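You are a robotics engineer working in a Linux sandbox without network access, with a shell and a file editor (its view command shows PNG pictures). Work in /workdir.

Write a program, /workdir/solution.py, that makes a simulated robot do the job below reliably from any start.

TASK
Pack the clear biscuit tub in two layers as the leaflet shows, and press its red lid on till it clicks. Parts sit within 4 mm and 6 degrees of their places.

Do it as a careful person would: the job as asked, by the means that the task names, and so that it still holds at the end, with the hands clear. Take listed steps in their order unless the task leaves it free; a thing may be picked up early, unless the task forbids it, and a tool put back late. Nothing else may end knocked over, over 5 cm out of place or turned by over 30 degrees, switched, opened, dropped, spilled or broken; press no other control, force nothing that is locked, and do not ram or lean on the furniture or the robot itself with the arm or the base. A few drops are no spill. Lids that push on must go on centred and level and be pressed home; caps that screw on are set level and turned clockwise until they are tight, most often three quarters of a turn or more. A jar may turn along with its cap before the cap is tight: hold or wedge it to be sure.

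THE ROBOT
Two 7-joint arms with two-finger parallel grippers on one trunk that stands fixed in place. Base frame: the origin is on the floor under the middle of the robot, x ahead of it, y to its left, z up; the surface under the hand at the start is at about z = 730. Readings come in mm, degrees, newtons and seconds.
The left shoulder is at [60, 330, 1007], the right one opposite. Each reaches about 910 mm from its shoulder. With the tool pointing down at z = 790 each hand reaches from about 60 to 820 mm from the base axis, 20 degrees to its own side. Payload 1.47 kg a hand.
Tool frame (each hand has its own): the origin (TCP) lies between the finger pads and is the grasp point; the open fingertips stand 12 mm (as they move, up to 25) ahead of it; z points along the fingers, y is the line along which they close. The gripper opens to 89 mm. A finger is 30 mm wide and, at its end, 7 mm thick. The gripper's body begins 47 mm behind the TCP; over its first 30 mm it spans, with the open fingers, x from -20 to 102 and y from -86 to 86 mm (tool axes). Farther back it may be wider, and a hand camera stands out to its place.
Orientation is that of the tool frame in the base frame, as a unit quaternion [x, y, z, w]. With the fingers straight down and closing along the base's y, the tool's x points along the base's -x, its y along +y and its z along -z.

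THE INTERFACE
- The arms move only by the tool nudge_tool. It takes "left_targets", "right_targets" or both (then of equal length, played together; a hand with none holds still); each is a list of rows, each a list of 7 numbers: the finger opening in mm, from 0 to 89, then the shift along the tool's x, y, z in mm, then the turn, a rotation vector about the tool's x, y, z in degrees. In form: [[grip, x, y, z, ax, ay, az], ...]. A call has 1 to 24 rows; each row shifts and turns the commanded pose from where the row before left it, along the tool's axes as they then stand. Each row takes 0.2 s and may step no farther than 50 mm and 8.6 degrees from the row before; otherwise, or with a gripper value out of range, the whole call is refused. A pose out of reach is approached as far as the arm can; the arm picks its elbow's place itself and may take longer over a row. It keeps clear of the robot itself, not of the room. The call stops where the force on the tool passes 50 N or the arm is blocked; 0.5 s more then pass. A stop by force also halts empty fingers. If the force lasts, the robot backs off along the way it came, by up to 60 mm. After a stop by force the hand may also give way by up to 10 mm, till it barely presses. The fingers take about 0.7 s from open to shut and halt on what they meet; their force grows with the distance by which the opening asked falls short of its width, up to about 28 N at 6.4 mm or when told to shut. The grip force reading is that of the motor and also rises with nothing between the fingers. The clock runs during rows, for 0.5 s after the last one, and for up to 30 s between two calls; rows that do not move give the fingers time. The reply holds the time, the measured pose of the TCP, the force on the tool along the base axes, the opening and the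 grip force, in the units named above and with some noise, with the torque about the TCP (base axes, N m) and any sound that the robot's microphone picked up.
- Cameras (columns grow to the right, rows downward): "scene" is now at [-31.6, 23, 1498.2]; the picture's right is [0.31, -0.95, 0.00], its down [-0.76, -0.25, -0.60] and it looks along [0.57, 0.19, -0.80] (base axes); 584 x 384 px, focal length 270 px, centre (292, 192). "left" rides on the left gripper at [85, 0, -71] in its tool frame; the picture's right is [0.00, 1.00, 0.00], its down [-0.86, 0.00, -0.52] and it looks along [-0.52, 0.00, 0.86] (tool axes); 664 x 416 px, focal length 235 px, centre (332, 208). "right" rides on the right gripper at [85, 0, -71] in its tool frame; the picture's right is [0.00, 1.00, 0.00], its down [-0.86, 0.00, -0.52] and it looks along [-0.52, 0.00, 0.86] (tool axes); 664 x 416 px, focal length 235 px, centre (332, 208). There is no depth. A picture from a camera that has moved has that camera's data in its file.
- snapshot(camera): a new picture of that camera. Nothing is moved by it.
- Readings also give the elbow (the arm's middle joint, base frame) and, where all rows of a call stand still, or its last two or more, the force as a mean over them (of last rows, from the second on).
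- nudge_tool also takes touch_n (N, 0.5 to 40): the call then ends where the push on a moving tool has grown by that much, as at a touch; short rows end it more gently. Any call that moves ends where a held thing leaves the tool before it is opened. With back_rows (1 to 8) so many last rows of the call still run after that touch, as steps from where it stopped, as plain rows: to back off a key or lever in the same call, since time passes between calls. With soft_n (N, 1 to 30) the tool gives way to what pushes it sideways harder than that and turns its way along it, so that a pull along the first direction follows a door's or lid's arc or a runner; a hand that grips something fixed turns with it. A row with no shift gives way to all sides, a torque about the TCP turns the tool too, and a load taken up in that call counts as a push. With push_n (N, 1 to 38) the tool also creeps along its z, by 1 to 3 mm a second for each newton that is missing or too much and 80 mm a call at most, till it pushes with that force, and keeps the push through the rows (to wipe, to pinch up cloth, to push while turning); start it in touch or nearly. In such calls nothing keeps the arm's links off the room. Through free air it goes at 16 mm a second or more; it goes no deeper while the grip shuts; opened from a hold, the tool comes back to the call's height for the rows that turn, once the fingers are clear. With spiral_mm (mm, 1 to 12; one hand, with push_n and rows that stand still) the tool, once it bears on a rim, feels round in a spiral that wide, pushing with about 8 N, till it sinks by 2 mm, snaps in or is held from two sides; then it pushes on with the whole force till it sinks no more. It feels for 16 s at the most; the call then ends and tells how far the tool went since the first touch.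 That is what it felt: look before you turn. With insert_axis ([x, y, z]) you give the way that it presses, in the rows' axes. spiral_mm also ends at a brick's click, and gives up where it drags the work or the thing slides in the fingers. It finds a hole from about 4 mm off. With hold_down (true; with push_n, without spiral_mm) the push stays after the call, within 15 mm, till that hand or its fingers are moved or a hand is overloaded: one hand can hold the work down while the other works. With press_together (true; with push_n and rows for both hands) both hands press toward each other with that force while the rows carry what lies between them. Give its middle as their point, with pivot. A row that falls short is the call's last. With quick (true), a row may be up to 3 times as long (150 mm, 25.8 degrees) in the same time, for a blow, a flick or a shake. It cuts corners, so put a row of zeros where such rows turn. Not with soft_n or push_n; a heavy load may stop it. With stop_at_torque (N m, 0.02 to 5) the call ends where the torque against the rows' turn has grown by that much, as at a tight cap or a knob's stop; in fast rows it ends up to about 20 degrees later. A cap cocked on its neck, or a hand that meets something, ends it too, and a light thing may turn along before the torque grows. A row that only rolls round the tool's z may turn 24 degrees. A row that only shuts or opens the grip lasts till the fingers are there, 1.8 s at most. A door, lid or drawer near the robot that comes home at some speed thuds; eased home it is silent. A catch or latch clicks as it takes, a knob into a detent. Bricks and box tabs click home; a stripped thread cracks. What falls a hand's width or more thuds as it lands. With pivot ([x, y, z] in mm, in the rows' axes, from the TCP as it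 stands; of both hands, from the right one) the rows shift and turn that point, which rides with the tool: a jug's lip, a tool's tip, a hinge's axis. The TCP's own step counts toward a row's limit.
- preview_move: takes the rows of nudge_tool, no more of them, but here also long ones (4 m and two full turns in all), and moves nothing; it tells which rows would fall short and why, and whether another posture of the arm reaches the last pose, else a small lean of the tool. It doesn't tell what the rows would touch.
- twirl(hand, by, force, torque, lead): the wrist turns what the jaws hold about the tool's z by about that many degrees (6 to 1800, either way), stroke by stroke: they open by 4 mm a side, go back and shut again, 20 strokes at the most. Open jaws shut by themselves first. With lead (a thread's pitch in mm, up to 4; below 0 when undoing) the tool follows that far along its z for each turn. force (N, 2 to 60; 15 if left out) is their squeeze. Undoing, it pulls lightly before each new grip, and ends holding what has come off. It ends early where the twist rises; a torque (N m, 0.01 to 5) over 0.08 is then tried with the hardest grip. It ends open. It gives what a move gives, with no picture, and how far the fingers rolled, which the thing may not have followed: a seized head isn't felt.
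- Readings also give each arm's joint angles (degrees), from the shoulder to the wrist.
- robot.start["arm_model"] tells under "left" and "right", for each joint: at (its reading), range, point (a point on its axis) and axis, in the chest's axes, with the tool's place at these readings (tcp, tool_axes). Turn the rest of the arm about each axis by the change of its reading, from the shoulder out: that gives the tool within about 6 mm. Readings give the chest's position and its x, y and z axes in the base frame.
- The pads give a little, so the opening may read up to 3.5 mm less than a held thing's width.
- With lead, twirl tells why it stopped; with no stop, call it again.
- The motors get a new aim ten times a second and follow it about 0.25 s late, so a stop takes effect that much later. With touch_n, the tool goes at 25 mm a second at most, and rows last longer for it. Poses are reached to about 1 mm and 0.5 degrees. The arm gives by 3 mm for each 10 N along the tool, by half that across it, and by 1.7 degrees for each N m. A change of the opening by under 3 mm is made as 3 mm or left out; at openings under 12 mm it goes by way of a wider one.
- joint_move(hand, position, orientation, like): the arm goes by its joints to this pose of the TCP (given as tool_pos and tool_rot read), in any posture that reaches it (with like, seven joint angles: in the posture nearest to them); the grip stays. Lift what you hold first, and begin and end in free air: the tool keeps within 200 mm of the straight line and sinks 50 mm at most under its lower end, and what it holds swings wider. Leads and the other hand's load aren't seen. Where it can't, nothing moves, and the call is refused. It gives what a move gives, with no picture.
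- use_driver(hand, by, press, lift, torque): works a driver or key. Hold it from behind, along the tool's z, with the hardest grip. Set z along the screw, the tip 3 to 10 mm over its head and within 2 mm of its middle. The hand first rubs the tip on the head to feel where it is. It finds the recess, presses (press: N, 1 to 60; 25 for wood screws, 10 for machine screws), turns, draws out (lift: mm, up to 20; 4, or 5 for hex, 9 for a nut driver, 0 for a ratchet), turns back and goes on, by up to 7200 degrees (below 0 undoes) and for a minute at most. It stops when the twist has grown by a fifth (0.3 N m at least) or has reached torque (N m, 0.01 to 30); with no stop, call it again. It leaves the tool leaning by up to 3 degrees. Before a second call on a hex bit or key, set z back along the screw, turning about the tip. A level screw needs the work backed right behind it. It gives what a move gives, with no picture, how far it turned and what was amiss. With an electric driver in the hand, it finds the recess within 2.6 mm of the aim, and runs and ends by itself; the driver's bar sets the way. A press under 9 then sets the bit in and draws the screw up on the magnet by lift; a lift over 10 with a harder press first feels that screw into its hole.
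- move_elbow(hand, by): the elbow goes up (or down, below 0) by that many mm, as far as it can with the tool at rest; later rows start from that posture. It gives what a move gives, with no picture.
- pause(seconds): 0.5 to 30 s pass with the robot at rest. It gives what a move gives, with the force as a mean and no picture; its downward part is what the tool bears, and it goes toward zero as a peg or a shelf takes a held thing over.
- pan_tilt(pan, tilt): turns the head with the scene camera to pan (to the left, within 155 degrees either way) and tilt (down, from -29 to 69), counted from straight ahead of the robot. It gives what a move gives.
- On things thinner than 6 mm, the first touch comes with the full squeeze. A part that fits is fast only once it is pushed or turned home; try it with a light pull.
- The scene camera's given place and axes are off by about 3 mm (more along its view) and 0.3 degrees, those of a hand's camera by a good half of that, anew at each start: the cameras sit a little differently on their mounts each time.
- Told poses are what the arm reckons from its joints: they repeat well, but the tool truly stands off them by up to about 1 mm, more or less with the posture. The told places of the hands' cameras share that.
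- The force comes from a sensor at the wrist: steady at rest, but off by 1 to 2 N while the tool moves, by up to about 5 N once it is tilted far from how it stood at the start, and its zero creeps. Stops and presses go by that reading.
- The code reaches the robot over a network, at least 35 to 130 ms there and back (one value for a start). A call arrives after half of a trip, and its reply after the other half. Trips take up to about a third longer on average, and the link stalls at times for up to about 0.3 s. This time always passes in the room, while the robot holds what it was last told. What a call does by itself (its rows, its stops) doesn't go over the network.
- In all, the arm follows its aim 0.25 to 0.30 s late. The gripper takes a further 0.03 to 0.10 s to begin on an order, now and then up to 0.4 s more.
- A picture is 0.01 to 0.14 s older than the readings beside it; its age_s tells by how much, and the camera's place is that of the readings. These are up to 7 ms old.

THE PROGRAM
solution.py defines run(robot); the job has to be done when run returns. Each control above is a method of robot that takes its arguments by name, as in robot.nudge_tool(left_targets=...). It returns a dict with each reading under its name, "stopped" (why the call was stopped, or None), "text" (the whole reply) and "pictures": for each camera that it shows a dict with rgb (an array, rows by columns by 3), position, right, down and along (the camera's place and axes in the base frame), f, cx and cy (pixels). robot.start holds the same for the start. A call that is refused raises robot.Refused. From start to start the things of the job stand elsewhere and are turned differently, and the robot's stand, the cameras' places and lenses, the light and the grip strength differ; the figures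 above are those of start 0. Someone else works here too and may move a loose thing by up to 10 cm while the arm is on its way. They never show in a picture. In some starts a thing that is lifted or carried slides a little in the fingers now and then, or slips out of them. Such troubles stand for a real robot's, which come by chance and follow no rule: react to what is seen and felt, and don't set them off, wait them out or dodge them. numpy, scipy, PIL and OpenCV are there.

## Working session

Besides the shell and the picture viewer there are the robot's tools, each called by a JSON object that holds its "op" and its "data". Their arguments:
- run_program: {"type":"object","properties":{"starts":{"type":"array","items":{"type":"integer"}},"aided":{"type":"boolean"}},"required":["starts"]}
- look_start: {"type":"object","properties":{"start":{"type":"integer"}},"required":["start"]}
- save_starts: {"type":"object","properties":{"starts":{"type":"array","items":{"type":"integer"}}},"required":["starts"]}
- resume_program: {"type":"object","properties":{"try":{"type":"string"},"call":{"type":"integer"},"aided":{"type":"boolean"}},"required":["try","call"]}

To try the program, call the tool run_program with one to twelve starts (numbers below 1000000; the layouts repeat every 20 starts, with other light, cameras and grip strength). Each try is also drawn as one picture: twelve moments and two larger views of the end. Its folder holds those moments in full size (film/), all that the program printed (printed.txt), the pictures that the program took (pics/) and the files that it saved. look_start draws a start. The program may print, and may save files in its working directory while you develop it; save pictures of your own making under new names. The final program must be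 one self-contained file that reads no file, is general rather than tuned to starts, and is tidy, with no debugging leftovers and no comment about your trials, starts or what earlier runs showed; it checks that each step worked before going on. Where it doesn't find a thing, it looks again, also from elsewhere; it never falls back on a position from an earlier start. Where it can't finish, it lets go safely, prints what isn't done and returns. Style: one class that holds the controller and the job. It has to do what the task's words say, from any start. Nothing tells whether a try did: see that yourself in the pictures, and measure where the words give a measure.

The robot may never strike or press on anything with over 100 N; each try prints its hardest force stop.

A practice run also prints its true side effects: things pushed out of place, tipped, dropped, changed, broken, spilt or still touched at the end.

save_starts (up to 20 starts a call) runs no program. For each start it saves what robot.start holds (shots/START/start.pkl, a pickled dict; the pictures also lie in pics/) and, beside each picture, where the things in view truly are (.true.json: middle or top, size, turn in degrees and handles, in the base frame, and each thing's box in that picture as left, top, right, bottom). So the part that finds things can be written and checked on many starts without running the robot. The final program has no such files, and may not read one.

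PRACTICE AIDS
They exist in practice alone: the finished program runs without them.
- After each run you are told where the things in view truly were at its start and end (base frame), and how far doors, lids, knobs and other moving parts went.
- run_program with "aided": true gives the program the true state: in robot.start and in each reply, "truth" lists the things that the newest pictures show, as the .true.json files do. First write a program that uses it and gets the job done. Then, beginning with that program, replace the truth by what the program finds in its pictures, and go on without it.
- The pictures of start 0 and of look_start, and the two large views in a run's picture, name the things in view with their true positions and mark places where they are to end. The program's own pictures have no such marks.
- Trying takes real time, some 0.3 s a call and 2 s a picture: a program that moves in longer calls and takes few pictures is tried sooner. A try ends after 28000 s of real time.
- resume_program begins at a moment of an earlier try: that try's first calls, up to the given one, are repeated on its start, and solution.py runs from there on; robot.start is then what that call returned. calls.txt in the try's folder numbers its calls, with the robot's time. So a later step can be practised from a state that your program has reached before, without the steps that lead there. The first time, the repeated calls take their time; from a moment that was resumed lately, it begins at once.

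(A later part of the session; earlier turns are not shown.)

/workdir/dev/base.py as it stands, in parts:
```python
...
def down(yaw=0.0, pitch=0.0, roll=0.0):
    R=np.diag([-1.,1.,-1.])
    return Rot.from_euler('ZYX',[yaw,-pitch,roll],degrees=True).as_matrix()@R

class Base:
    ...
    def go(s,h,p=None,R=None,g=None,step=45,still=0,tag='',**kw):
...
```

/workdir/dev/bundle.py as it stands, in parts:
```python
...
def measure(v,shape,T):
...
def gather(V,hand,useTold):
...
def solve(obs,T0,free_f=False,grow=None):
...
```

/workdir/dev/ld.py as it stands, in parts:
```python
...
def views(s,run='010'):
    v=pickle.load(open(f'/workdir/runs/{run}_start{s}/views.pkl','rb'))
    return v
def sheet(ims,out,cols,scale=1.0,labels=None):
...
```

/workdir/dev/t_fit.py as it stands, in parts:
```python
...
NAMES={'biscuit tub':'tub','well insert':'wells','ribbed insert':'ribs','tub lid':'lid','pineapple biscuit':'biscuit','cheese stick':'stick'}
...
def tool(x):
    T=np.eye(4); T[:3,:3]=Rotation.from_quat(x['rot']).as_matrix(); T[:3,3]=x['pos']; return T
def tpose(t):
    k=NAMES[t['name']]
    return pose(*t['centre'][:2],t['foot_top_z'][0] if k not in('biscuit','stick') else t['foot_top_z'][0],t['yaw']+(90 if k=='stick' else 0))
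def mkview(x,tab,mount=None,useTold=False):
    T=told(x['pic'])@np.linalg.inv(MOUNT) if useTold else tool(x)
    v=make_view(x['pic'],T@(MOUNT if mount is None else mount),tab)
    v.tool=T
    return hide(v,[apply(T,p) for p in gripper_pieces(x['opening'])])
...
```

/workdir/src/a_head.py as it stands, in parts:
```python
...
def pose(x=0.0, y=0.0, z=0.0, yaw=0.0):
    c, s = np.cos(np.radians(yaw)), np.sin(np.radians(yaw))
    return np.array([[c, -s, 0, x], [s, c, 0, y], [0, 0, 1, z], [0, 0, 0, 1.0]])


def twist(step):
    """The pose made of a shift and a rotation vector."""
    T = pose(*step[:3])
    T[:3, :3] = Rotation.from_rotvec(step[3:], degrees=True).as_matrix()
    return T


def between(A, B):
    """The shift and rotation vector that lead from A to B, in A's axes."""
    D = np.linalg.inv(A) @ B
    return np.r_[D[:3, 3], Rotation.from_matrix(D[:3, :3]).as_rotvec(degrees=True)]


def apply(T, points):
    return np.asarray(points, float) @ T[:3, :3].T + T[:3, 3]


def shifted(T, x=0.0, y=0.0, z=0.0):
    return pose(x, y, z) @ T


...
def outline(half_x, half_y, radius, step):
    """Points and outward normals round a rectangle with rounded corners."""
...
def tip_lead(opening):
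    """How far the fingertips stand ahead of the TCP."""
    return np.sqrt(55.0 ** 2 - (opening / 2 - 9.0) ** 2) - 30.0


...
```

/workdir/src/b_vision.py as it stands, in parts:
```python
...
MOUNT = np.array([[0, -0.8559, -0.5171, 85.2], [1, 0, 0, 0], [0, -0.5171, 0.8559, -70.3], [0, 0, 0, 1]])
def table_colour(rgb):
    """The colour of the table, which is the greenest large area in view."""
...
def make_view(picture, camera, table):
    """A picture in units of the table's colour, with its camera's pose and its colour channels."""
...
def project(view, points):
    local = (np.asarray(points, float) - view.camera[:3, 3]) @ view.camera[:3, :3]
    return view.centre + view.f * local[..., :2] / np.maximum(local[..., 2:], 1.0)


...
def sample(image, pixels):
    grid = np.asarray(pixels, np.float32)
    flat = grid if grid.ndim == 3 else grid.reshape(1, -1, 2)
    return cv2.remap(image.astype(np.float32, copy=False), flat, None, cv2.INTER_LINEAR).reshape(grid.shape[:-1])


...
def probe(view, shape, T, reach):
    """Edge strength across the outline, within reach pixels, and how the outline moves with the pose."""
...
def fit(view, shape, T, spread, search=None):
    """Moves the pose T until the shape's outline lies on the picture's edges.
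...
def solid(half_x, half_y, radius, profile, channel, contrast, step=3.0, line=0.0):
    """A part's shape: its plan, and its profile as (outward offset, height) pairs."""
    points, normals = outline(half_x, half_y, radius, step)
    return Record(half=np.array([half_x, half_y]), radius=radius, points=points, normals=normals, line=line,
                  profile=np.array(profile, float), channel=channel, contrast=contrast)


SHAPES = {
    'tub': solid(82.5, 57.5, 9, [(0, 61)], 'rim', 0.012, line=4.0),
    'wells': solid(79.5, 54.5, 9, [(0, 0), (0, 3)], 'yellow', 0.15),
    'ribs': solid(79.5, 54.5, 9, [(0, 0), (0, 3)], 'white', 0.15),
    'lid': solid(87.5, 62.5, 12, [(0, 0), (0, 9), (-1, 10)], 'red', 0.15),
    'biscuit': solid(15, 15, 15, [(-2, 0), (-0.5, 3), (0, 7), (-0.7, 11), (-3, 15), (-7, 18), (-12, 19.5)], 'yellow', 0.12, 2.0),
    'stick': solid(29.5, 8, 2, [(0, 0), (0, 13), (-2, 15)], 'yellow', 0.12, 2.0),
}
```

```bash
cd /workdir && cat >> src/b_vision.py <<'E'


def finger_edges(opening):
    """Straight edges of the open fingers that stand out against what lies behind them, in the camera's nominal frame."""
    face, tip = opening / 2, tip_lead(opening)
    edges = [((-14.5, face, tip - 33), (-14.5, face, tip - 5), (0, -1, 0)),
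             ((-10, face, tip - 0.5), (11, face, tip - 0.5), (0, -1, 0)),
             ((15, face + 3, tip), (15, face + 6, tip), (0, 0, 1)),
             ((15, face + 7, tip - 9), (15, face + 7, tip - 2), (0, 1, 0)),
             ((8.5, face + 13.7, tip - 30), (8.5, face + 13.7, tip - 10), (0, 1, 0))]
    rows = []
    for side, (start, end, normal) in product((1, -1), np.array(edges, float)):
        rows += [np.array([point, (end - start) / np.linalg.norm(end - start), normal]) * (1, side, 1)
                 for point in np.linspace(start, end, 10)]
    points, tangents, normals = np.swapaxes(rows, 0, 1)
    return Record(points=apply(np.linalg.inv(MOUNT), points), tangents=tangents @ MOUNT[:3, :3],
                  normals=normals @ MOUNT[:3, :3], profile=None, channel='dark', contrast=0.15, line=0.0)


def find_mount(pictures, opening, table):
    """Where a hand's camera truly sits, from where it sees its own open fingers, or None."""
    brightest = {**pictures[0], 'rgb': np.max([picture['rgb'] for picture in pictures], axis=0)}
    view, shape = make_view(brightest, np.eye(4), table), finger_edges(opening)
    edges = probe(view, shape, np.eye(4), 16)
    steps = np.array([(*step, 0, 0, 0) for step in product(np.arange(-5.4, 5.5, 0.6), repeat=3)])
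    columns = np.clip(np.round((steps @ edges.motion.T + 16) * 4), 0, 128).astype(int)
    votes = np.tanh(edges.strength / 4)[np.arange(len(edges.seen)), columns].sum(axis=1)
    result = fit(view, shape, twist(steps[np.argmax(votes)]), (10, 10, 10, 0.1, 0.1, 0.5))
    DBG.append(result)
    return MOUNT @ np.linalg.inv(result.pose) if result.share > 0.7 else None
DBG=[]
E
cat > /tmp/t2.py <<'E'
__name__='x'
exec(open('/workdir/dev/bundle.py').read())
D=[];RS=[]
for s in (1,2,3,4,8,10,13,19):
    V=views(s)
    for hand in('left','right'):
        X=[x for x in V if x['hand']==hand]; tab=table_colour(X[0]['pic']['rgb'])
        M=find_mount([x['pic'] for x in X],X[0]['opening'],tab); r=DBG[-1]
        M1=find_mount([x['pic'] for x in X[:1]],X[0]['opening'],tab)
        RS.append(r.dbg[1].reshape(10,10).mean(1))
        f=lambda M: np.r_[M[:3,3]-MOUNT[:3,3],between(MOUNT,M)[3:]] if M is not None else None
        obs,T0=gather(V,hand,True); obs=[o for o in obs if o.tag[:3]==o.k[:3] or (o.tag=='tub0' and o.k=='ribs')]
        p,rr,ks=solve(obs,T0)
        print(s,hand[0],X[0]['opening'],round(r.share,2),f(M),f(M1)[:3] if M1 is not None else None,'bundle',p[:6],p[8:])
        if hand=='left' and M is not None: D.append(f(M)-p[:6])
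print(np.mean(RS,0),np.std(RS,0)); print(np.mean(D,0),np.std(D,0))
E
python3 /tmp/t2.py
```

```text
1 l 88.8 0.78 [ 1.59 -0.64 -2.42 -0.    0.   -0.11] [ 1.61 -0.67 -2.45] bundle [ 3.36 -0.72 -2.93 -0.59  0.   -0.19] [ 0.83  0.06  0.01  0.59  0.33 -0.25]
1 r 88.8 0.78 [ 0.59  0.68 -1.2   0.   -0.    0.14] [ 0.59  0.67 -1.26] bundle [ 1.16  0.38 -0.97 -0.   -0.01  0.  ] [-0.95 -0.91  0.21]
2 l 88.8 0.78 [-1.24 -1.96  3.2   0.    0.    0.03] [-1.29 -1.96  3.2 ] bundle [ 0.35 -1.45  2.6  -0.43 -0.2  -0.08] [-1.03  0.12  0.41 -0.25  0.15 -0.31]
2 r 88.8 0.78 [-0.9  -0.15  1.89  0.   -0.    0.13] [-0.9  -0.16  1.83] bundle [-0.35  0.15  2.31 -0.24 -0.02  0.  ] [-2.28 -0.7   0.23]
3 l 88.8 0.78 [-1.49 -0.86  4.83  0.    0.   -0.02] [-1.59 -0.95  4.9 ] bundle [-1.13 -1.45  2.76 -0.04  0.08 -0.22] [ 0.42 -0.88 -0.06  0.35  0.02 -0.2 ]
3 r 88.8 0.78 [-0.54  0.28  1.18 -0.   -0.   -0.15] [-0.52  0.35  1.19] bundle [-0.38  0.38  1.49 -0.04 -0.06 -0.04] [ 0.71  1.62 -0.06]
4 l 88.9 0.78 [-3.21 -0.96  2.26  0.    0.    0.13] None bundle [-2.14 -0.85  1.82 -0.45 -0.05  0.25] [ 0.18  1.1   0.04  0.43  1.01 -0.4 ]
4 r 88.9 0.78 [ 1.07 -2.11  1.14 -0.   -0.    0.14] [ 1.02 -2.15  1.11] bundle [ 1.03 -2.1   1.11  0.01 -0.    0.01] [-0.04  2.01  0.3 ]
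8 l 88.8 0.79 [ 1.6   0.19  2.58  0.    0.   -0.07] [1.47 0.17 2.65] bundle [ 2.31  0.91  1.   -0.12 -0.1  -0.21] [ 1.29  1.36 -0.33 -0.35 -0.82 -0.29]
8 r 88.8 0.78 [ 0.39 -2.    1.56  0.   -0.   -0.03] [ 0.35 -1.97  1.54] bundle [ 0.56 -1.87  2.53 -0.01 -0.05 -0.02] [0.08 1.63 0.07]
10 l 88.9 0.78 [-0.36  0.16  0.33  0.    0.    0.18] [-0.42  0.21  0.36] bundle [ 0.58 -0.07 -0.77 -0.21  0.04  0.13] [ 1.97 -0.36  0.28 -0.92 -1.36 -0.29]
10 r 88.9 0.78 [-2.01  1.02  0.66  0.   -0.    0.07] [-2.02  1.03  0.64] bundle [-2.05  1.53  1.24  0.01 -0.    0.01] [ 0.15 -0.33  0.44]
13 l 88.8 0.78 [-1.24  1.49  1.25  0.    0.    0.  ] [-1.31  1.47  1.28] bundle [ 0.41  1.6   0.66 -0.52 -0.03 -0.11] [ 0.53  0.48 -0.12  0.69  0.18  0.3 ]
13 r 88.8 0.78 [ 0.37  0.16 -0.    0.   -0.   -0.04] [0.35 0.16 0.01] bundle [ 0.48  1.67  0.35  0.02 -0.06 -0.04] [0.   0.   0.11]
19 l 88.9 0.78 [ 0.55  0.34 -0.79  0.   -0.   -0.1 ] [ 0.46  0.35 -0.75] bundle [ 2.42  0.5  -0.78 -0.6  -0.   -0.27] [ 0.09  0.08  0.2   0.27  0.45 -0.02]
19 r 88.9 0.78 [-1.52 -0.31  0.05  0.   -0.    0.  ] [-1.56 -0.31  0.06] bundle [-1.55 -0.36  0.41  0.09 -0.01 -0.01] [0.02 1.05 0.  ]
[-0.49  0.07 -0.05  1.55 -0.29 -0.46  0.07 -0.05  1.51 -0.33] [0.09 0.05 0.04 0.1  0.11 0.11 0.04 0.03 0.1  0.15]
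[-1.24 -0.09  0.86  0.37  0.03  0.09] [0.52 0.38 0.64 0.2  0.08 0.09]
```

```bash
cd /workdir && cat dev/base.py > solution.py && cat >> solution.py <<'E'
def run(robot):
    import io,contextlib
    b=Base(robot); L='left'; Rr='right'
    T={}
    def upd():
        for n in {t['name'] for t in b.last.get('truth',[])}: T[n]=[t for t in b.last['truth'] if t['name']==n]
    upd(); out=[]
    def snap(h,tag):
        b.last.update(robot.pause(seconds=0.6))
        p=b.snap(h); b.log.clear(); out.append(dict(tag=tag,hand=h,pic=p,truth=b.last['truth'],pos=b.last[h+'_tool_pos'],rot=b.last[h+'_tool_rot'],opening=b.last[h+'_opening'])); upd()
    def xy(n): return np.mean([t['centre'][:2] for t in T[n]],0)
    def view(h,p,yw,tag,off=(0,0)):
        R=down(yw); p=np.array(p,float)+R@[*off,0]; S=np.array([60,330 if h==L else -330,1007.])
        for k in (0,5,-5,10,-10,15,-15,None):
            if k is None: return
            R=down(yw,k); v=p-247*R[:,2]-S; a=v@R[:,2]
            if np.hypot(a,np.linalg.norm(v-a*R[:,2])-76)<635: break
        b.go(h,p,R); snap(h,tag)
    with contextlib.redirect_stdout(io.StringIO()):
        b.go(Rr,[500,-200,1000],down(0,-8)); b.go(L,[500,260,1000],down(0,-8))
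        snap(L,'survey'); snap(Rr,'survey')
        b.go(L,[400,450,1000],down(45))
        for n,tag in (('pineapple biscuit','biscuits'),('tub lid','lid')):
            for yw,z,off in ((-10,850,(0,0)),(-10,900,(-50,0)),(-100,850,(0,0)),(-190,850,(0,0)),(-100,930,(-40,30))): view(Rr,[*xy(n),z],yw,tag,off)
        b.go(Rr,[400,-450,950],down(-45))
        for n,tag,z0 in (('ribbed insert','ribbed',850),('well insert','well',850),('cheese stick','sticks',850),('biscuit tub','tub',870)):
            y0=T['biscuit tub'][0]['yaw']%180-90 if tag=='tub' else 10
            for yw,z,off in ((0,0,(0,0)),(0,30,(-50,0)),(90,0,(0,0)),(90,-10,(-40,0)),(180,0,(0,0)),(135,60,(-40,30)),(90,60,(0,-40))): view(L,[*xy(n),z0+z],y0+yw,tag,off)
    pickle.dump(out,open('views.pkl','wb'))
E
```

```text
(no output)
```

{"op": "run_program", "data": {"starts": [21,24,35,38,26,20], "aided": true}}

```text
start 21: the program ran to its end; ended at 150 s after 122 calls; force stops 0; side effects: none; picture: runs/012_start21/film.png
truly, at the start (base frame, mm): biscuit tub middle [563.0, 7.0, 761.0], turned -94.0 degrees; well insert middle [451.0, 213.0, 744.0], turned 72.0 degrees; ribbed insert middle [607.0, 212.0, 741.0], turned 85.0 degrees; pineapple biscuit middle [470.0, -209.0, 745.0], turned 90.0 degrees; pineapple biscuit middle [470.0, -268.0, 745.0], turned 130.0 degrees; pineapple biscuit middle [471.0, -327.0, 745.0], turned 170.0 degrees; pineapple biscuit middle [411.0, -209.0, 745.0], turned -150.0 degrees; pineapple biscuit middle [411.0, -268.0, 745.0], turned -110.0 degrees; pineapple biscuit middle [412.0, -327.0, 745.0], turned -70.0 degrees; cheese stick middle [428.0, 53.0, 741.0], turned -84.0 degrees; cheese stick middle [429.0, 6.0, 741.0], turned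 -93.0 degrees; cheese stick middle [429.0, -41.0, 741.0], turned -86.0 degrees; cheese stick middle [430.0, -88.0, 741.0], turned -95.0 degrees; tub lid middle [586.0, -254.0, 747.0], turned -88.0 degrees; cheese stick sheet middle [429.0, -18.0, 734.0], turned -89.0 degrees; biscuit sheet middle [441.0, -268.0, 734.0], turned -90.0 degrees
truly, at the end (base frame, mm): biscuit tub middle [563.0, 7.0, 761.0], turned -94.0 degrees; well insert middle [451.0, 213.0, 744.0], turned 72.0 degrees; ribbed insert middle [607.0, 212.0, 741.0], turned 85.0 degrees; pineapple biscuit middle [470.0, -209.0, 745.0], turned 90.0 degrees; pineapple biscuit middle [470.0, -268.0, 745.0], turned 130.0 degrees; pineapple biscuit middle [471.0, -327.0, 745.0], turned 170.0 degrees; pineapple biscuit middle [411.0, -209.0, 745.0], turned -150.0 degrees; pineapple biscuit middle [411.0, -268.0, 745.0], turned -110.0 degrees; pineapple biscuit middle [412.0, -327.0, 745.0], turned -70.0 degrees; cheese stick middle [428.0, 53.0, 741.0], turned -84.0 degrees; cheese stick middle [429.0, 6.0, 741.0], turned -93.0 degrees; cheese stick middle [429.0, -41.0, 741.0], turned -86.0 degrees; cheese stick middle [430.0, -88.0, 741.0], turned -95.0 degrees; tub lid middle [586.0, -254.0, 747.0], turned -88.0 degrees; leaflet middle [779.0, -30.0, 863.0], turned -90.0 degrees; barrel cap middle [500.0, -535.0, 737.0], turned 90.0 degrees

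start 24: the program ran to its end; ended at 149 s after 122 calls; force stops 0; side effects: none; picture: runs/012_start24/film.png
truly, at the start (base frame, mm): biscuit tub middle [580.0, 49.0, 761.0], turned -75.0 degrees; well insert middle [446.0, 277.0, 744.0], turned -83.0 degrees; ribbed insert middle [593.0, 300.0, 741.0], turned -99.0 degrees; pineapple biscuit middle [478.0, -100.0, 745.0], turned 91.0 degrees; pineapple biscuit middle [479.0, -159.0, 745.0], turned 131.0 degrees; pineapple biscuit middle [480.0, -218.0, 745.0], turned 171.0 degrees; pineapple biscuit middle [419.0, -101.0, 745.0], turned -149.0 degrees; pineapple biscuit middle [420.0, -160.0, 745.0], turned -109.0 degrees; pineapple biscuit middle [422.0, -219.0, 745.0], turned -69.0 degrees; cheese stick middle [431.0, 125.0, 741.0], turned -82.0 degrees; cheese stick middle [434.0, 78.0, 741.0], turned -91.0 degrees; cheese stick middle [436.0, 31.0, 741.0], turned -84.0 degrees; cheese stick middle [439.0, -16.0, 741.0], turned -93.0 degrees; tub lid middle [660.0, -283.0, 747.0], turned -167.0 degrees; biscuit sheet middle [450.0, -160.0, 734.0], turned -89.0 degrees; cheese stick sheet middle [435.0, 55.0, 734.0], turned -87.0 degrees
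truly, at the end (base frame, mm): biscuit tub middle [580.0, 49.0, 761.0], turned -75.0 degrees; well insert middle [446.0, 277.0, 744.0], turned -83.0 degrees; ribbed insert middle [593.0, 300.0, 741.0], turned -99.0 degrees; pineapple biscuit middle [478.0, -100.0, 745.0], turned 91.0 degrees; pineapple biscuit middle [479.0, -159.0, 745.0], turned 131.0 degrees; pineapple biscuit middle [480.0, -218.0, 745.0], turned 171.0 degrees; pineapple biscuit middle [419.0, -101.0, 745.0], turned -149.0 degrees; pineapple biscuit middle [420.0, -160.0, 745.0], turned -109.0 degrees; pineapple biscuit middle [422.0, -219.0, 745.0], turned -69.0 degrees; cheese stick middle [431.0, 125.0, 741.0], turned -82.0 degrees; cheese stick middle [434.0, 78.0, 741.0], turned -91.0 degrees; cheese stick middle [436.0, 31.0, 741.0], turned -84.0 degrees; cheese stick middle [439.0, -16.0, 741.0], turned -93.0 degrees; tub lid middle [660.0, -283.0, 747.0], turned -167.0 degrees; leaflet middle [779.0, 70.0, 863.0], turned -90.0 degrees; six-sided end ring middle [435.0, -530.0, 738.0], turned -90.0 degrees

start 35: the program ran to its end; ended at 144 s after 122 calls; force stops 0; side effects: none; picture: runs/012_start35/film.png
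truly, at the start (base frame, mm): biscuit tub middle [575.0, 63.0, 761.0], turned -86.0 degrees; well insert middle [443.0, 260.0, 744.0], turned -100.0 degrees; ribbed insert middle [591.0, 306.0, 741.0], turned -93.0 degrees; pineapple biscuit middle [475.0, -138.0, 745.0], turned 87.0 degrees; pineapple biscuit middle [472.0, -197.0, 745.0], turned 127.0 degrees; pineapple biscuit middle [469.0, -256.0, 745.0], turned 167.0 degrees; pineapple biscuit middle [416.0, -135.0, 745.0], turned -153.0 degrees; pineapple biscuit middle [413.0, -194.0, 745.0], turned -113.0 degrees; pineapple biscuit middle [410.0, -253.0, 745.0], turned -73.0 degrees; cheese stick middle [450.0, 93.0, 741.0], turned -87.0 degrees; cheese stick middle [448.0, 46.0, 741.0], turned -96.0 degrees; cheese stick middle [446.0, -1.0, 741.0], turned -89.0 degrees; cheese stick middle [444.0, -48.0, 741.0], turned -98.0 degrees; tub lid middle [596.0, -145.0, 747.0], turned -92.0 degrees; biscuit sheet middle [442.0, -196.0, 734.0], turned -93.0 degrees; press barrel middle [600.0, -445.0, 780.0], turned 90.0 degrees
truly, at the end (base frame, mm): biscuit tub middle [575.0, 63.0, 761.0], turned -86.0 degrees; well insert middle [443.0, 260.0, 744.0], turned -100.0 degrees; ribbed insert middle [591.0, 306.0, 741.0], turned -93.0 degrees; pineapple biscuit middle [475.0, -138.0, 745.0], turned 87.0 degrees; pineapple biscuit middle [472.0, -197.0, 745.0], turned 127.0 degrees; pineapple biscuit middle [469.0, -256.0, 745.0], turned 167.0 degrees; pineapple biscuit middle [416.0, -135.0, 745.0], turned -153.0 degrees; pineapple biscuit middle [413.0, -194.0, 745.0], turned -113.0 degrees; pineapple biscuit middle [410.0, -253.0, 745.0], turned -73.0 degrees; cheese stick middle [450.0, 93.0, 741.0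], turned -87.0 degrees; cheese stick middle [448.0, 46.0, 741.0], turned -96.0 degrees; cheese stick middle [446.0, -1.0, 741.0], turned -89.0 degrees; cheese stick middle [444.0, -48.0, 741.0], turned -98.0 degrees; tub lid middle [596.0, -145.0, 747.0], turned -92.0 degrees; leaflet middle [785.0, 71.0, 863.0], turned -88.0 degrees; six-sided end ring middle [435.0, -530.0, 738.0], turned -90.0 degrees

start 38: the program ran to its end; ended at 142 s after 122 calls; force stops 0; side effects: none; picture: runs/012_start38/film.png
truly, at the start (base frame, mm): biscuit tub middle [595.0, 20.0, 761.0], turned -84.0 degrees; well insert middle [436.0, 247.0, 744.0], turned -171.0 degrees; ribbed insert middle [603.0, 212.0, 741.0], turned -93.0 degrees; pineapple biscuit middle [486.0, -136.0, 745.0], turned 88.0 degrees; pineapple biscuit middle [483.0, -195.0, 745.0], turned 128.0 degrees; pineapple biscuit middle [481.0, -254.0, 745.0], turned 168.0 degrees; pineapple biscuit middle [427.0, -134.0, 745.0], turned -152.0 degrees; pineapple biscuit middle [425.0, -192.0, 745.0], turned -112.0 degrees; pineapple biscuit middle [422.0, -251.0, 745.0], turned -72.0 degrees; cheese stick middle [451.0, 97.0, 741.0], turned -86.0 degrees; cheese stick middle [450.0, 50.0, 741.0], turned -95.0 degrees; cheese stick middle [449.0, 3.0, 741.0], turned -88.0 degrees; cheese stick middle [449.0, -44.0, 741.0], turned -97.0 degrees; tub lid middle [603.0, -227.0, 747.0], turned -93.0 degrees; biscuit sheet middle [454.0, -194.0, 734.0], turned -92.0 degrees; cheese stick sheet middle [450.0, 27.0, 734.0], turned -91.0 degrees
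truly, at the end (base frame, mm): biscuit tub middle [595.0, 20.0, 761.0], turned -84.0 degrees; well insert middle [436.0, 247.0, 744.0], turned -171.0 degrees; ribbed insert middle [603.0, 212.0, 741.0], turned -93.0 degrees; pineapple biscuit middle [486.0, -136.0, 745.0], turned 88.0 degrees; pineapple biscuit middle [483.0, -195.0, 745.0], turned 128.0 degrees; pineapple biscuit middle [481.0, -254.0, 745.0], turned 168.0 degrees; pineapple biscuit middle [427.0, -134.0, 745.0], turned -152.0 degrees; pineapple biscuit middle [425.0, -192.0, 745.0], turned -112.0 degrees; pineapple biscuit middle [422.0, -251.0, 745.0], turned -72.0 degrees; cheese stick middle [451.0, 97.0, 741.0], turned -86.0 degrees; cheese stick middle [450.0, 50.0, 741.0], turned -95.0 degrees; cheese stick middle [449.0, 3.0, 741.0], turned -88.0 degrees; cheese stick middle [449.0, -44.0, 741.0], turned -97.0 degrees; tub lid middle [603.0, -227.0, 747.0], turned -93.0 degrees; leaflet middle [779.0, 20.0, 863.0], turned -90.0 degrees; barrel cap middle [500.0, -485.0, 737.0], turned 90.0 degrees

start 26: the program ran to its end; ended at 145 s after 122 calls; force stops 0; side effects: none; picture: runs/012_start26/film.png
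truly, at the start (base frame, mm): biscuit tub middle [623.0, 71.0, 761.0], turned -79.0 degrees; well insert middle [510.0, 300.0, 744.0], turned -86.0 degrees; ribbed insert middle [654.0, 302.0, 741.0], turned -84.0 degrees; pineapple biscuit middle [525.0, -134.0, 745.0], turned 86.0 degrees; pineapple biscuit middle [520.0, -193.0, 745.0], turned 126.0 degrees; pineapple biscuit middle [516.0, -252.0, 745.0], turned 166.0 degrees; pineapple biscuit middle [466.0, -130.0, 745.0], turned -154.0 degrees; pineapple biscuit middle [462.0, -188.0, 745.0], turned -114.0 degrees; pineapple biscuit middle [457.0, -247.0, 745.0], turned -74.0 degrees; cheese stick middle [480.0, 106.0, 741.0], turned -83.0 degrees; cheese stick middle [482.0, 59.0, 741.0], turned -92.0 degrees; cheese stick middle [484.0, 12.0, 741.0], turned -85.0 degrees; cheese stick middle [486.0, -35.0, 741.0], turned -94.0 degrees; tub lid middle [668.0, -287.0, 747.0], turned 79.0 degrees; biscuit sheet middle [491.0, -191.0, 734.0], turned -94.0 degrees; cheese stick sheet middle [483.0, 36.0, 734.0], turned -88.0 degrees
truly, at the end (base frame, mm): biscuit tub middle [623.0, 71.0, 761.0], turned -79.0 degrees; well insert middle [510.0, 300.0, 744.0], turned -86.0 degrees; ribbed insert middle [654.0, 302.0, 741.0], turned -84.0 degrees; pineapple biscuit middle [525.0, -134.0, 745.0], turned 86.0 degrees; pineapple biscuit middle [520.0, -193.0, 745.0], turned 126.0 degrees; pineapple biscuit middle [516.0, -252.0, 745.0], turned 166.0 degrees; pineapple biscuit middle [466.0, -130.0, 745.0], turned -154.0 degrees; pineapple biscuit middle [462.0, -188.0, 745.0], turned -114.0 degrees; pineapple biscuit middle [457.0, -247.0, 745.0], turned -74.0 degrees; cheese stick middle [480.0, 106.0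, 741.0], turned -83.0 degrees; cheese stick middle [482.0, 59.0, 741.0], turned -92.0 degrees; cheese stick middle [484.0, 12.0, 741.0], turned -85.0 degrees; cheese stick middle [486.0, -35.0, 741.0], turned -94.0 degrees; tub lid middle [668.0, -287.0, 747.0], turned 79.0 degrees; leaflet middle [829.0, 52.0, 863.0], turned -90.0 degrees; six-sided end ring middle [485.0, -530.0, 738.0], turned -90.0 degrees

start 20: the program ran to its end; ended at 144 s after 122 calls; force stops 0; side effects: none; picture: runs/012_start20/film.png
truly, at the start (base frame, mm): biscuit tub middle [633.0, 88.0, 761.0], turned -94.0 degrees; well insert middle [490.0, 411.0, 744.0], turned 70.0 degrees; ribbed insert middle [660.0, 334.0, 741.0], turned -90.0 degrees; pineapple biscuit middle [545.0, -61.0, 745.0], turned 90.0 degrees; pineapple biscuit middle [546.0, -120.0, 745.0], turned 130.0 degrees; pineapple biscuit middle [546.0, -179.0, 745.0], turned 170.0 degrees; pineapple biscuit middle [487.0, -61.0, 745.0], turned -150.0 degrees; pineapple biscuit middle [487.0, -120.0, 745.0], turned -110.0 degrees; pineapple biscuit middle [487.0, -179.0, 745.0], turned -70.0 degrees; cheese stick middle [496.0, 229.0, 741.0], turned -95.0 degrees; cheese stick middle [488.0, 183.0, 741.0], turned -104.0 degrees; cheese stick middle [480.0, 136.0, 741.0], turned -97.0 degrees; cheese stick middle [472.0, 90.0, 741.0], turned -106.0 degrees; tub lid middle [660.0, -105.0, 747.0], turned -90.0 degrees; biscuit sheet middle [516.0, -120.0, 734.0], turned -90.0 degrees; cheese stick sheet middle [484.0, 159.0, 734.0], turned -100.0 degrees
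truly, at the end (base frame, mm): biscuit tub middle [633.0, 88.0, 761.0], turned -94.0 degrees; well insert middle [490.0, 411.0, 744.0], turned 70.0 degrees; ribbed insert middle [660.0, 334.0, 741.0], turned -90.0 degrees; pineapple biscuit middle [545.0, -61.0, 745.0], turned 90.0 degrees; pineapple biscuit middle [546.0, -120.0, 745.0], turned 130.0 degrees; pineapple biscuit middle [546.0, -179.0, 745.0], turned 170.0 degrees; pineapple biscuit middle [487.0, -61.0, 745.0], turned -150.0 degrees; pineapple biscuit middle [487.0, -120.0, 745.0], turned -110.0 degrees; pineapple biscuit middle [487.0, -179.0, 745.0], turned -70.0 degrees; cheese stick middle [496.0, 229.0, 741.0], turned -95.0 degrees; cheese stick middle [488.0, 183.0, 741.0], turned -104.0 degrees; cheese stick middle [480.0, 136.0, 741.0], turned -97.0 degrees; cheese stick middle [472.0, 90.0, 741.0], turned -106.0 degrees; tub lid middle [660.0, -105.0, 747.0], turned -90.0 degrees; leaflet middle [829.0, 120.0, 863.0], turned -90.0 degrees; six-sided end ring middle [485.0, -480.0, 738.0], turned -90.0 degrees
```

```bash
cd /workdir && sed -i 's/((15, face + 7, tip - 9), (15, face + 7, tip - 2), (0, 1, 0))/((15, face + 7.8, tip - 9), (15, face + 7.8, tip - 2), (0, 1, 0))/' src/b_vision.py && cat > dev/gb.py <<'E'
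__name__='x'
exec(open('/workdir/dev/bundle.py').read())
STARTS=(21,24,35,38,26,20)
def rings(r,z,sign):
    pts=[];nr=[]
    for x,y in product((-50,0,50),(-28,28)):
        p,n=outline(r,r,r,3.0); pts.append(p+(x,y,z)); nr.append(n*sign)
    return Record(points=np.concatenate(pts),normals=np.concatenate(nr),profile=None,channel='bright',contrast=0.06,line=0.0)
SUB={'wells':{'wells':SHAPES['wells'],'ring_in':rings(17,8,-1),'ring_out':rings(19.75,8,1)},'ribs':{'ribs':SHAPES['ribs']},'lid':{'lid':SHAPES['lid']},
     'tub':{'tub':SHAPES['tub']},'biscuit':{'biscuit':SHAPES['biscuit']},'stick':{'stick':SHAPES['stick']}}
WANT={'bis':'biscuit','lid':'lid','tub':'tub','rib':'ribs','sti':'stick','wel':'wells'}
def collect():
    OBS=[];INFO={}
    for s in STARTS:
        V=views(s,'012')
        for hand in('left','right'):
            X=[x for x in V if x['hand']==hand]; tab=table_colour(X[0]['pic']['rgb'])
            M=find_mount([x['pic'] for x in X],X[0]['opening'],tab); INFO[s,hand]=(M,tab)
            for i,x in enumerate(X[1:]):
                v=mkview(x,tab,M); k=WANT[x['tag'][:3]]
                for t in x['truth']:
                    if NAMES.get(t['name'])!=k: continue
                    T=tpose(t); sp=[2,2,1,0,0,0 if k=='biscuit' else 1]
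                    r=fit(v,SHAPES[k],T,sp)
                    for nm,sh in SUB[k].items():
                        m=measure(v,sh,r.pose); m.k=k;m.sub=nm;m.T=T;m.tool=v.tool;m.M=M;m.s=s;m.hand=hand;m.view=i;m.obj=(s,k,tuple(t['centre'][:2]))
                        if len(m.P)>10: OBS.append(m)
    return OBS,INFO
def resid(o,T=None,tool=None,M=None,P=None):
    C=(o.tool if tool is None else tool)@(o.M if M is None else M); l=(apply(o.T if T is None else T,o.P if P is None else P)-C[:3,3])@C[:3,:3]
    return np.sum((o.pix-(np.array([331.5,207.5])+235.3*l[:,:2]/l[:,2:]))*o.ac,1)
def solve_all(OBS,feat,gauge=5.0):
    idx={};prior=[]
    def col(key,sig):
        if key not in idx: idx[key]=len(idx); prior.append(sig)
        return idx[key]
    blocks=[]
    for o in OBS:
        r0=resid(o); cols=[];J=[]
        def add(key,sig,r1,h=0.01): cols.append(col(key,sig)); J.append((r0-r1)/h)
        for a in range(3):
            d=np.zeros(6); d[a]=0.01
            add(('mount',a),gauge,resid(o,M=twist(d)@o.M)); add(('m',o.s,o.hand,a),0.1,resid(o,M=twist(d)@o.M))
            add(('v',o.s,o.hand,o.view,a),0.2,resid(o,tool=twist(d)@o.tool)); add(('arm',o.s,o.hand,o.k,a),0.5,resid(o,tool=twist(d)@o.tool))
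            d=np.zeros(6); d[3+a]=0.01; Mr=twist(d)@o.M   # turn about the TCP keeps the fingers in place
            add(('r',o.s,o.hand,a),0.2 if a<2 else 0.08,resid(o,M=Mr)); add(('mountr',a),0.3 if a==1 else 0.03,resid(o,M=Mr)); add(('vr',o.s,o.hand,o.view,a),0.04,resid(o,tool=o.tool@twist(d)))
        for a in (0,1,5):
            d=np.zeros(6); d[a]=0.01; add(('o',o.obj,a),0.3,resid(o,T=o.T@twist(d)))
        eye=apply(np.linalg.inv(o.T),(o.tool@o.M)[:3,3]); o.alpha=np.degrees(np.arctan2(np.sum((eye-o.P)*o.N,1),eye[2]-o.P[:,2]))
        o.gain=(r0-resid(o,P=o.P+0.01*o.N))/0.01
        for name,sig,dP in feat(o):
            add(('p',o.sub,name),sig,resid(o,P=o.P+0.01*dP) if dP is not None else r0-0.01)
        blocks.append((r0,np.array(cols),np.array(J).T))
    n=len(idx); p=np.zeros(n)
    for w0 in (3,1,0.5,0.4,0.4):
        A=np.diag(1/np.square(prior)); b=np.zeros(n)
        for r0,c,J in blocks:
            w=1/(1+((r0-J@p[c])/w0)**2)**2
            A[np.ix_(c,c)]+=(J.T*w)@J; b[c]+=(J.T*w)@r0
        p=np.linalg.solve(A,b)
    sd=np.sqrt(np.diag(np.linalg.inv(A)))
    for o,(r0,c,J) in zip(OBS,blocks): o.res=r0-J@p[c]
    return {k:(p[i],sd[i]) for k,i in idx.items()}
E
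cat > /tmp/t3.py <<'E'
exec(open('/workdir/dev/gb.py').read())
OBS,INFO=collect(); print(len(OBS))
Z=np.array([0,0,1.])
def feat(o):
    near=(o.alpha>0)[:,None]*1.0; N=o.N
    if o.sub.startswith('ring'):
        return [('r',2,N),('z',2,np.tile(Z,(len(N),1))),('cx',1,np.outer(np.round(o.P[:,0]/50),(1,0,0))),('cy',1,np.outer(np.sign(o.P[:,1]),(0,1,0)))]
    corner=(np.abs(N[:,0]*N[:,1])*2)[:,None]*N
    f=[('dx',2,N*(1,0,0)),('dy',2,N*(0,1,0)),('znear',2,near*Z),('zfar',2,(1-near)*Z)]
    if o.k!='biscuit': f.append(('corner',2,corner))
    return f
S=solve_all(OBS,feat)
for k,v in S.items():
    if k[0] in('mount','mountr','p'): print(k,np.round(v,2),end='; ')
print()
for g in('m','v','arm','r','vr','o'): print(g,[np.round(np.std([v[0] for k,v in S.items() if k[0]==g and k[-1]==a]),2) for a in ((0,1,5) if g=='o' else range(3))])
bins=np.arange(-60,61,10)
for sub in('wells','ring_in','ring_out','ribs','lid','tub','biscuit','stick'):
    a=np.concatenate([o.alpha for o in OBS if o.sub==sub]); r=np.concatenate([o.res/o.gain for o in OBS if o.sub==sub]); rp=np.concatenate([o.res for o in OBS if o.sub==sub])
    print(sub,'mad px',np.median(abs(rp)).round(2),np.array([np.median(r[(a>=l)&(a<l+10)]) if ((a>=l)&(a<l+10)).sum()>20 else np.nan for l in bins]))
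E
time python3 /tmp/t3.py
```

```text
588
('mount', 0) [-0.25  0.06]; ('mountr', 0) [0.01 0.03]; ('mount', 1) [0.07 0.05]; ('mountr', 1) [-0.02  0.06]; ('mount', 2) [-0.05  0.55]; ('mountr', 2) [0.   0.02]; ('p', 'ribs', 'dx') [-0.19  0.06]; ('p', 'ribs', 'dy') [-0.18  0.05]; ('p', 'ribs', 'znear') [1.43 0.66]; ('p', 'ribs', 'zfar') [-0.8   0.58]; ('p', 'ribs', 'corner') [-0.2   0.05]; ('p', 'wells', 'dx') [-0.09  0.06]; ('p', 'wells', 'dy') [-0.11  0.04]; ('p', 'wells', 'znear') [0.51 0.63]; ('p', 'wells', 'zfar') [-1.3   0.57]; ('p', 'wells', 'corner') [-0.18  0.06]; ('p', 'ring_in', 'r') [0.64 0.02]; ('p', 'ring_in', 'z') [-1.04  0.56]; ('p', 'ring_in', 'cx') [0.01 0.04]; ('p', 'ring_in', 'cy') [-0.01  0.02]; ('p', 'ring_out', 'r') [-0.82  0.02]; ('p', 'ring_out', 'z') [-0.85  0.56]; ('p', 'ring_out', 'cx') [0.02 0.04]; ('p', 'ring_out', 'cy') [-0.    0.02]; ('p', 'stick', 'dx') [-0.47  0.03]; ('p', 'stick', 'dy') [-0.45  0.02]; ('p', 'stick', 'znear') [1.44 0.58]; ('p', 'stick', 'zfar') [-0.9   0.58]; ('p', 'stick', 'corner') [-0.9   0.05]; ('p', 'tub', 'dx') [-0.04  0.08]; ('p', 'tub', 'dy') [0.02 0.06]; ('p', 'tub', 'znear') [-1.53  0.72]; ('p', 'tub', 'zfar') [-0.55  0.59]; ('p', 'tub', 'corner') [0.08 0.07]; ('p', 'biscuit', 'dx') [-0.59  0.03]; ('p', 'biscuit', 'dy') [-0.54  0.03]; ('p', 'biscuit', 'znear') [-0.28  0.59]; ('p', 'biscuit', 'zfar') [1.02 0.58]; ('p', 'lid', 'dx') [-0.    0.08]; ('p', 'lid', 'dy') [0.02 0.06]; ('p', 'lid', 'znear') [4.22 0.75]; ('p', 'lid', 'zfar') [0.33 0.59]; ('p', 'lid', 'corner') [-0.24  0.05]; 
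m [np.float64(0.05), np.float64(0.02), np.float64(0.02)]
v [np.float64(0.09), np.float64(0.09), np.float64(0.06)]
arm [np.float64(0.32), np.float64(0.39), np.float64(0.21)]
r [np.float64(0.05), np.float64(0.08), np.float64(0.06)]
vr [np.float64(0.01), np.float64(0.01), np.float64(0.01)]
o [np.float64(0.17), np.float64(0.14), np.float64(0.17)]
wells mad px 0.08 [  nan  0.    0.01 -0.01 -0.01 -0.    0.     nan   nan   nan   nan   nan   nan]
ring_in mad px 0.09 [  nan   nan  0.2   0.07 -0.    0.   -0.02 -0.05  0.02  0.11  0.12   nan   nan]
ring_out mad px 0.11 [  nan  0.64  0.22  0.02 -0.03 -0.01 -0.   -0.05  0.1   0.21   nan   nan   nan]
ribs mad px 0.06 [  nan  0.06  0.01 -0.   -0.01  0.01  0.     nan   nan   nan   nan   nan   nan]
lid mad px 0.07 [  nan  0.09  0.01 -0.02 -0.01  0.02 -0.01   nan   nan   nan   nan   nan   nan]
tub mad px 0.3 [  nan -0.66 -0.2   0.02 -0.09 -0.03  0.01  0.15   nan   nan   nan   nan   nan]
biscuit mad px 0.2 [  nan  0.26  0.13 -0.15 -0.03  0.08 -0.05 -0.16  0.19  0.04   nan   nan   nan]
stick mad px 0.18 [  nan  0.09 -0.01 -0.04 -0.01  0.11 -0.26 -0.28  0.09  0.11   nan   nan   nan]
real	0m7.514s
user	0m8.843s
sys	0m0.224s
```

```bash
cd /workdir && python3 - <<'E'
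import re
s=open('src/b_vision.py').read()
a=s.index("SHAPES = {"); b=s.index("}\n",a)+2
s=s[:a]+'''SHAPES = {
    'tub': solid(82.5, 57.5, 9, [(0, 60.3)], 'rim', 0.012, line=4.0),
    'wells': solid(79.4, 54.4, 9.5, [(0, 0.5), (0, 1.7)], 'yellow', 0.15),
    'ribs': solid(79.3, 54.3, 9.5, [(0, 1.4), (0, 2.2)], 'white', 0.15),
    'lid': solid(87.5, 62.5, 12.5, [(0, 4.2), (0, 9.3), (-1, 10.3)], 'red', 0.15),
    'biscuit': solid(15, 15, 15, [(-2.5, 0), (-1.1, 3), (-0.55, 7), (-1.2, 12), (-3.5, 16), (-7.5, 19), (-12, 20.5)],
                     'yellow', 0.12, 2.0),
    'stick': solid(29.1, 7.6, 4, [(0, 2), (0, 12.1), (-2, 14.1)], 'yellow', 0.12, 2.0),
}
'''+s[b:]
s=s.replace("    return MOUNT @ np.linalg.inv(result.pose) if","    return pose(-0.25) @ MOUNT @ np.linalg.inv(result.pose) if") if False else s
open('src/b_vision.py','w').write(s)
E
cat > /tmp/t4.py <<'E'
exec(open('/workdir/dev/gb.py').read())
import matplotlib; matplotlib.use('Agg'); import matplotlib.pyplot as plt
OBS,INFO=collect()
S=solve_all(OBS,lambda o:[('r',2,o.N),('z',2,np.tile([0,0,1.],(len(o.N),1)))] if o.sub[:4]=='ring' else [],gauge=0.3)
print({k:np.round(v[0],2) for k,v in S.items() if k[0] in('mount','mountr')})
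TV=[]
for s in STARTS:
    X=[x for x in views(s,'012') if x['hand']=='left']; M,tab=INFO[s,'left']
    o=[o for o in OBS if o.s==s and o.k=='tub'][0]
    T=o.T@twist([S['o',o.obj,0][0],S['o',o.obj,1][0],0,0,0,S['o',o.obj,5][0]])
    T=shifted(T,*[-S['arm',s,'left','tub',a][0] for a in range(3)])
    Mc=twist([S['mount',a][0]+S['m',s,'left',a][0] for a in range(3)]+[S['mountr',a][0]+S['r',s,'left',a][0] for a in range(3)])@M
    for x in X:
        if x['tag']=='tub': TV.append((s,x,tab,Mc,T))
pickle.dump(TV,open('/tmp/tubviews.pkl','wb'))
off=np.arange(-10,10.01,0.25); A=[];PR=[]
p,n=outline(82.5,57.5,9,2.0)
for s,x,tab,Mc,T in TV:
    v=mkview(x,tab,Mc); eye=apply(np.linalg.inv(T),v.camera[:3,3]); al=np.degrees(np.arctan2(np.sum((eye-p)*n,1),eye[2]-61))
    G=project(v,apply(T,p[:,None]+off[:,None]*n[:,None]+(0,0,61)))
    ok=(sample(v.seen,G).min(1)>0.99)&(sample(v.channels['rim'],G[:,-8:]).mean(1)<0.04)&(abs(n[:,0]*n[:,1])<0.01)
    a=sample(v.channels['rim'],G); b=sample(np.log(v.channels['bright']+0.05),G)
    A.append(al[ok]); PR.append(np.stack([a,b],1)[ok])
A=np.concatenate(A);PR=np.concatenate(PR); PR-=PR[:,:,-8:].mean(2,keepdims=True)
fig,ax=plt.subplots(2,4,figsize=(16,7))
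for i,(l,h) in enumerate(((-60,-45),(-45,-33),(-33,-22),(-22,-10),(-10,0),(0,8),(8,15),(15,40))):
    k=(A>=l)&(A<h); a=ax.flat[i]; a.set_title(f'{l}..{h} n={k.sum()}'); a.grid()
    if k.sum()<5: continue
    for c,col,sc in((0,'r',3),(1,'k',1)):
        q=np.percentile(PR[k,c],(25,50,75),axis=0)*sc; a.plot(off,q[1],col); a.fill_between(off,q[0],q[2],color=col,alpha=0.15)
plt.tight_layout(); plt.savefig('/tmp/a.png',dpi=80)
E
python3 /tmp/t4.py
```

```text
Traceback (most recent call last):
  File "/tmp/t4.py", line 2, in <module>
    import matplotlib; matplotlib.use('Agg'); import matplotlib.pyplot as plt
    ^^^^^^^^^^^^^^^^^
ModuleNotFoundError: No module named 'matplotlib'
```

View /tmp/a.png

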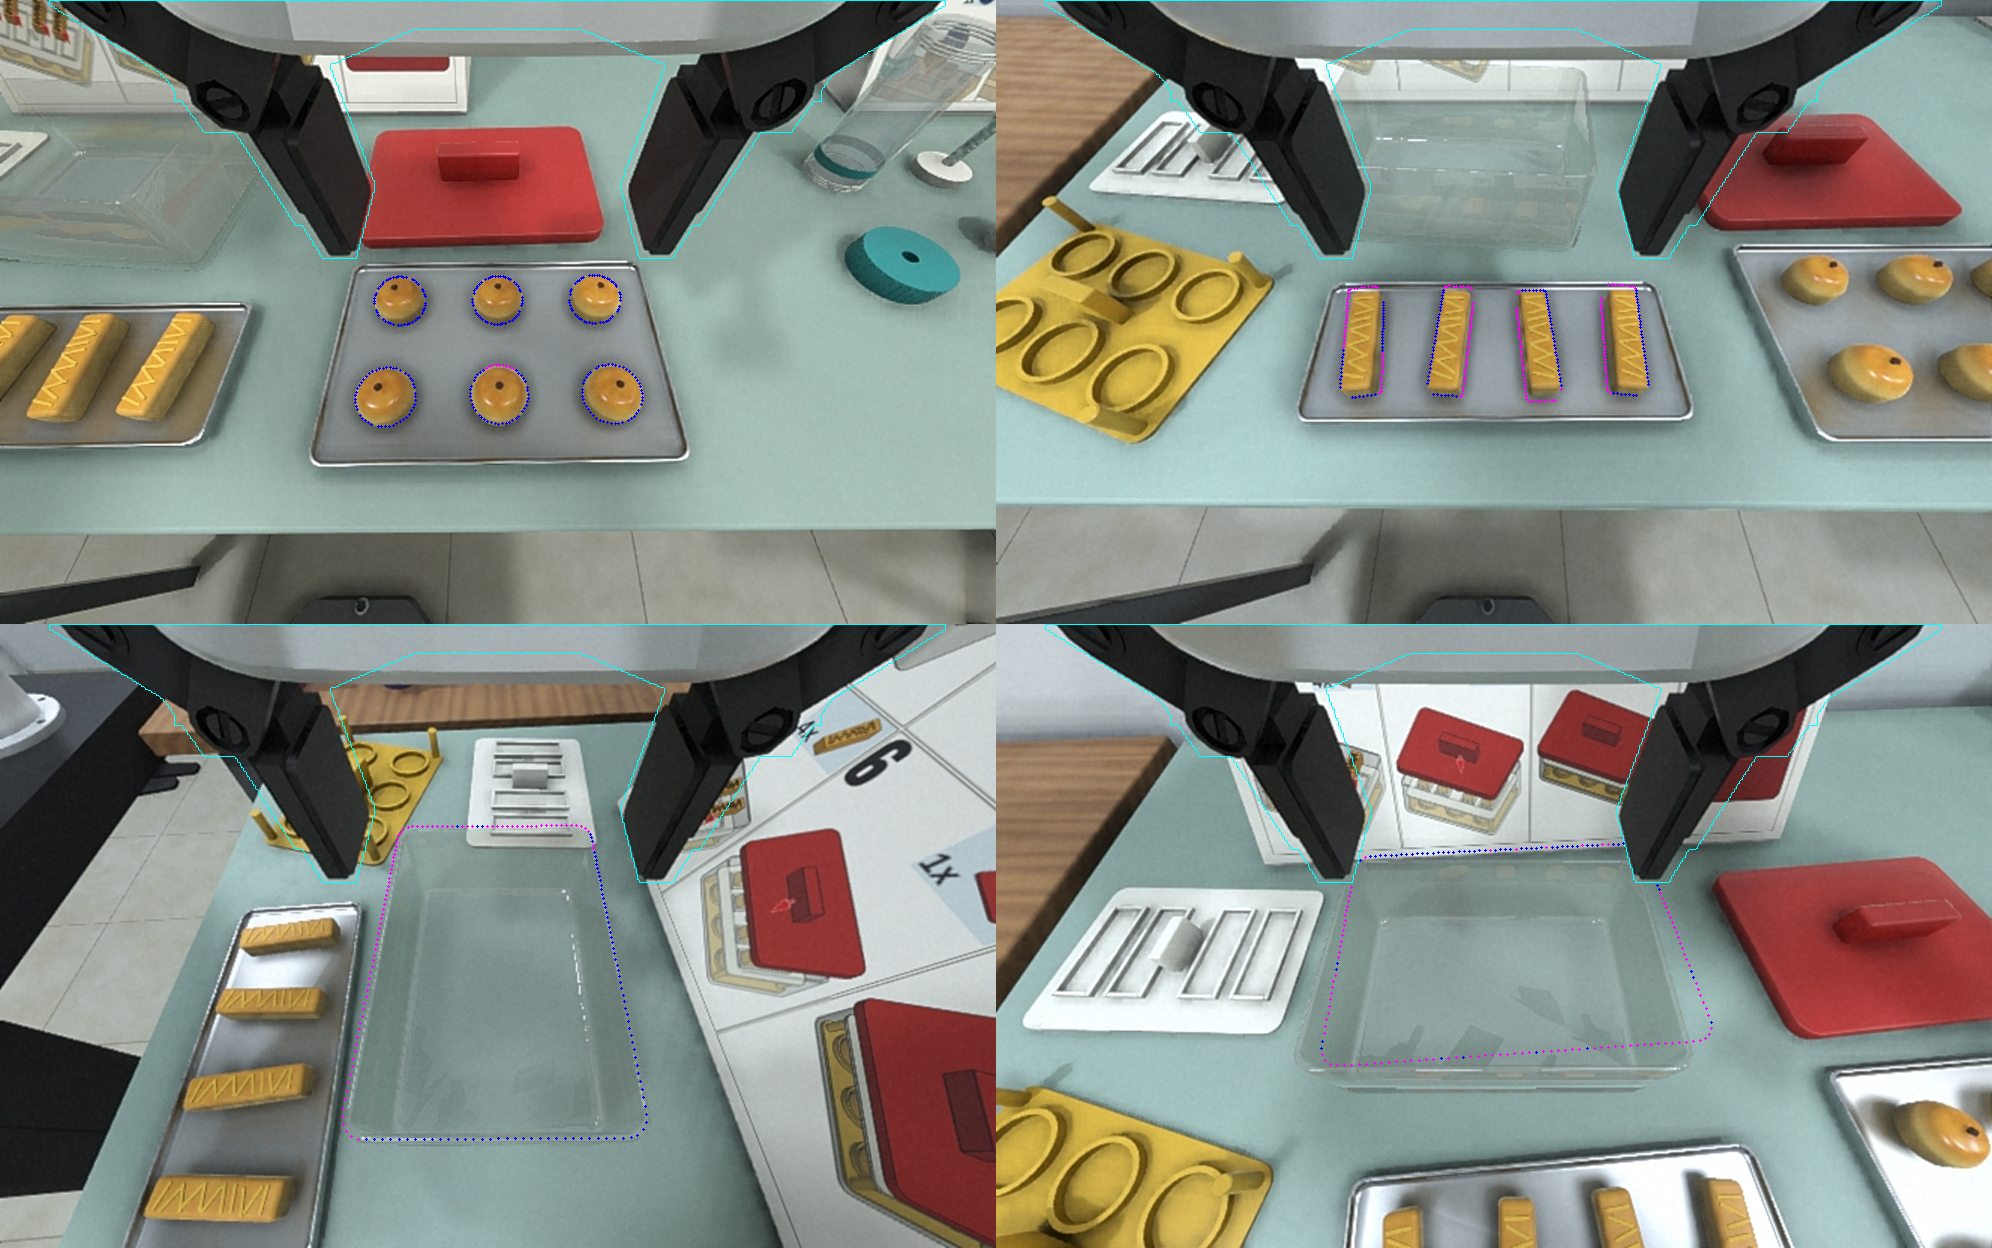

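```bash
cd /workdir && python3 - <<'E'
s=open('/tmp/t4.py').read()
s=s.replace("import matplotlib; matplotlib.use('Agg'); import matplotlib.pyplot as plt\n","")
s=s[:s.index("fig,ax")]+'''
ims=[]
for i,(l,h) in enumerate(((-60,-45),(-45,-33),(-33,-22),(-22,-10),(-10,0),(0,8),(8,15),(15,40))):
    k=(A>=l)&(A<h); im=np.full((260,300,3),255,np.uint8)
    for g in range(-10,11,2): cv2.line(im,(150+g*15,0),(150+g*15,260),(160,160,160) if g==0 else (230,230,230))
    cv2.line(im,(0,180),(300,180),(160,160,160)); cv2.putText(im,f'{l}..{h} n={k.sum()}',(5,15),0,0.5,(0,0,0))
    if k.sum()>5:
      for c,col,sc in((0,(255,0,0),3),(1,(0,0,0),1)):
        for q,th in zip(np.percentile(PR[k,c],(25,50,75),axis=0)*sc,(1,2,1)):
            cv2.polylines(im,[np.c_[150+off*15,180-q*800].astype(np.int32)],False,col,th)
    ims.append(im)
sheet(ims,'/tmp/b.png',4)
'''
open('/tmp/t4.py','w').write(s)
E
python3 /tmp/t4.py
```

```text
{('mount', 0): np.float64(-0.29), ('mountr', 0): np.float64(0.01), ('mount', 1): np.float64(0.07), ('mountr', 1): np.float64(-0.02), ('mount', 2): np.float64(-0.02), ('mountr', 2): np.float64(0.0)}
```

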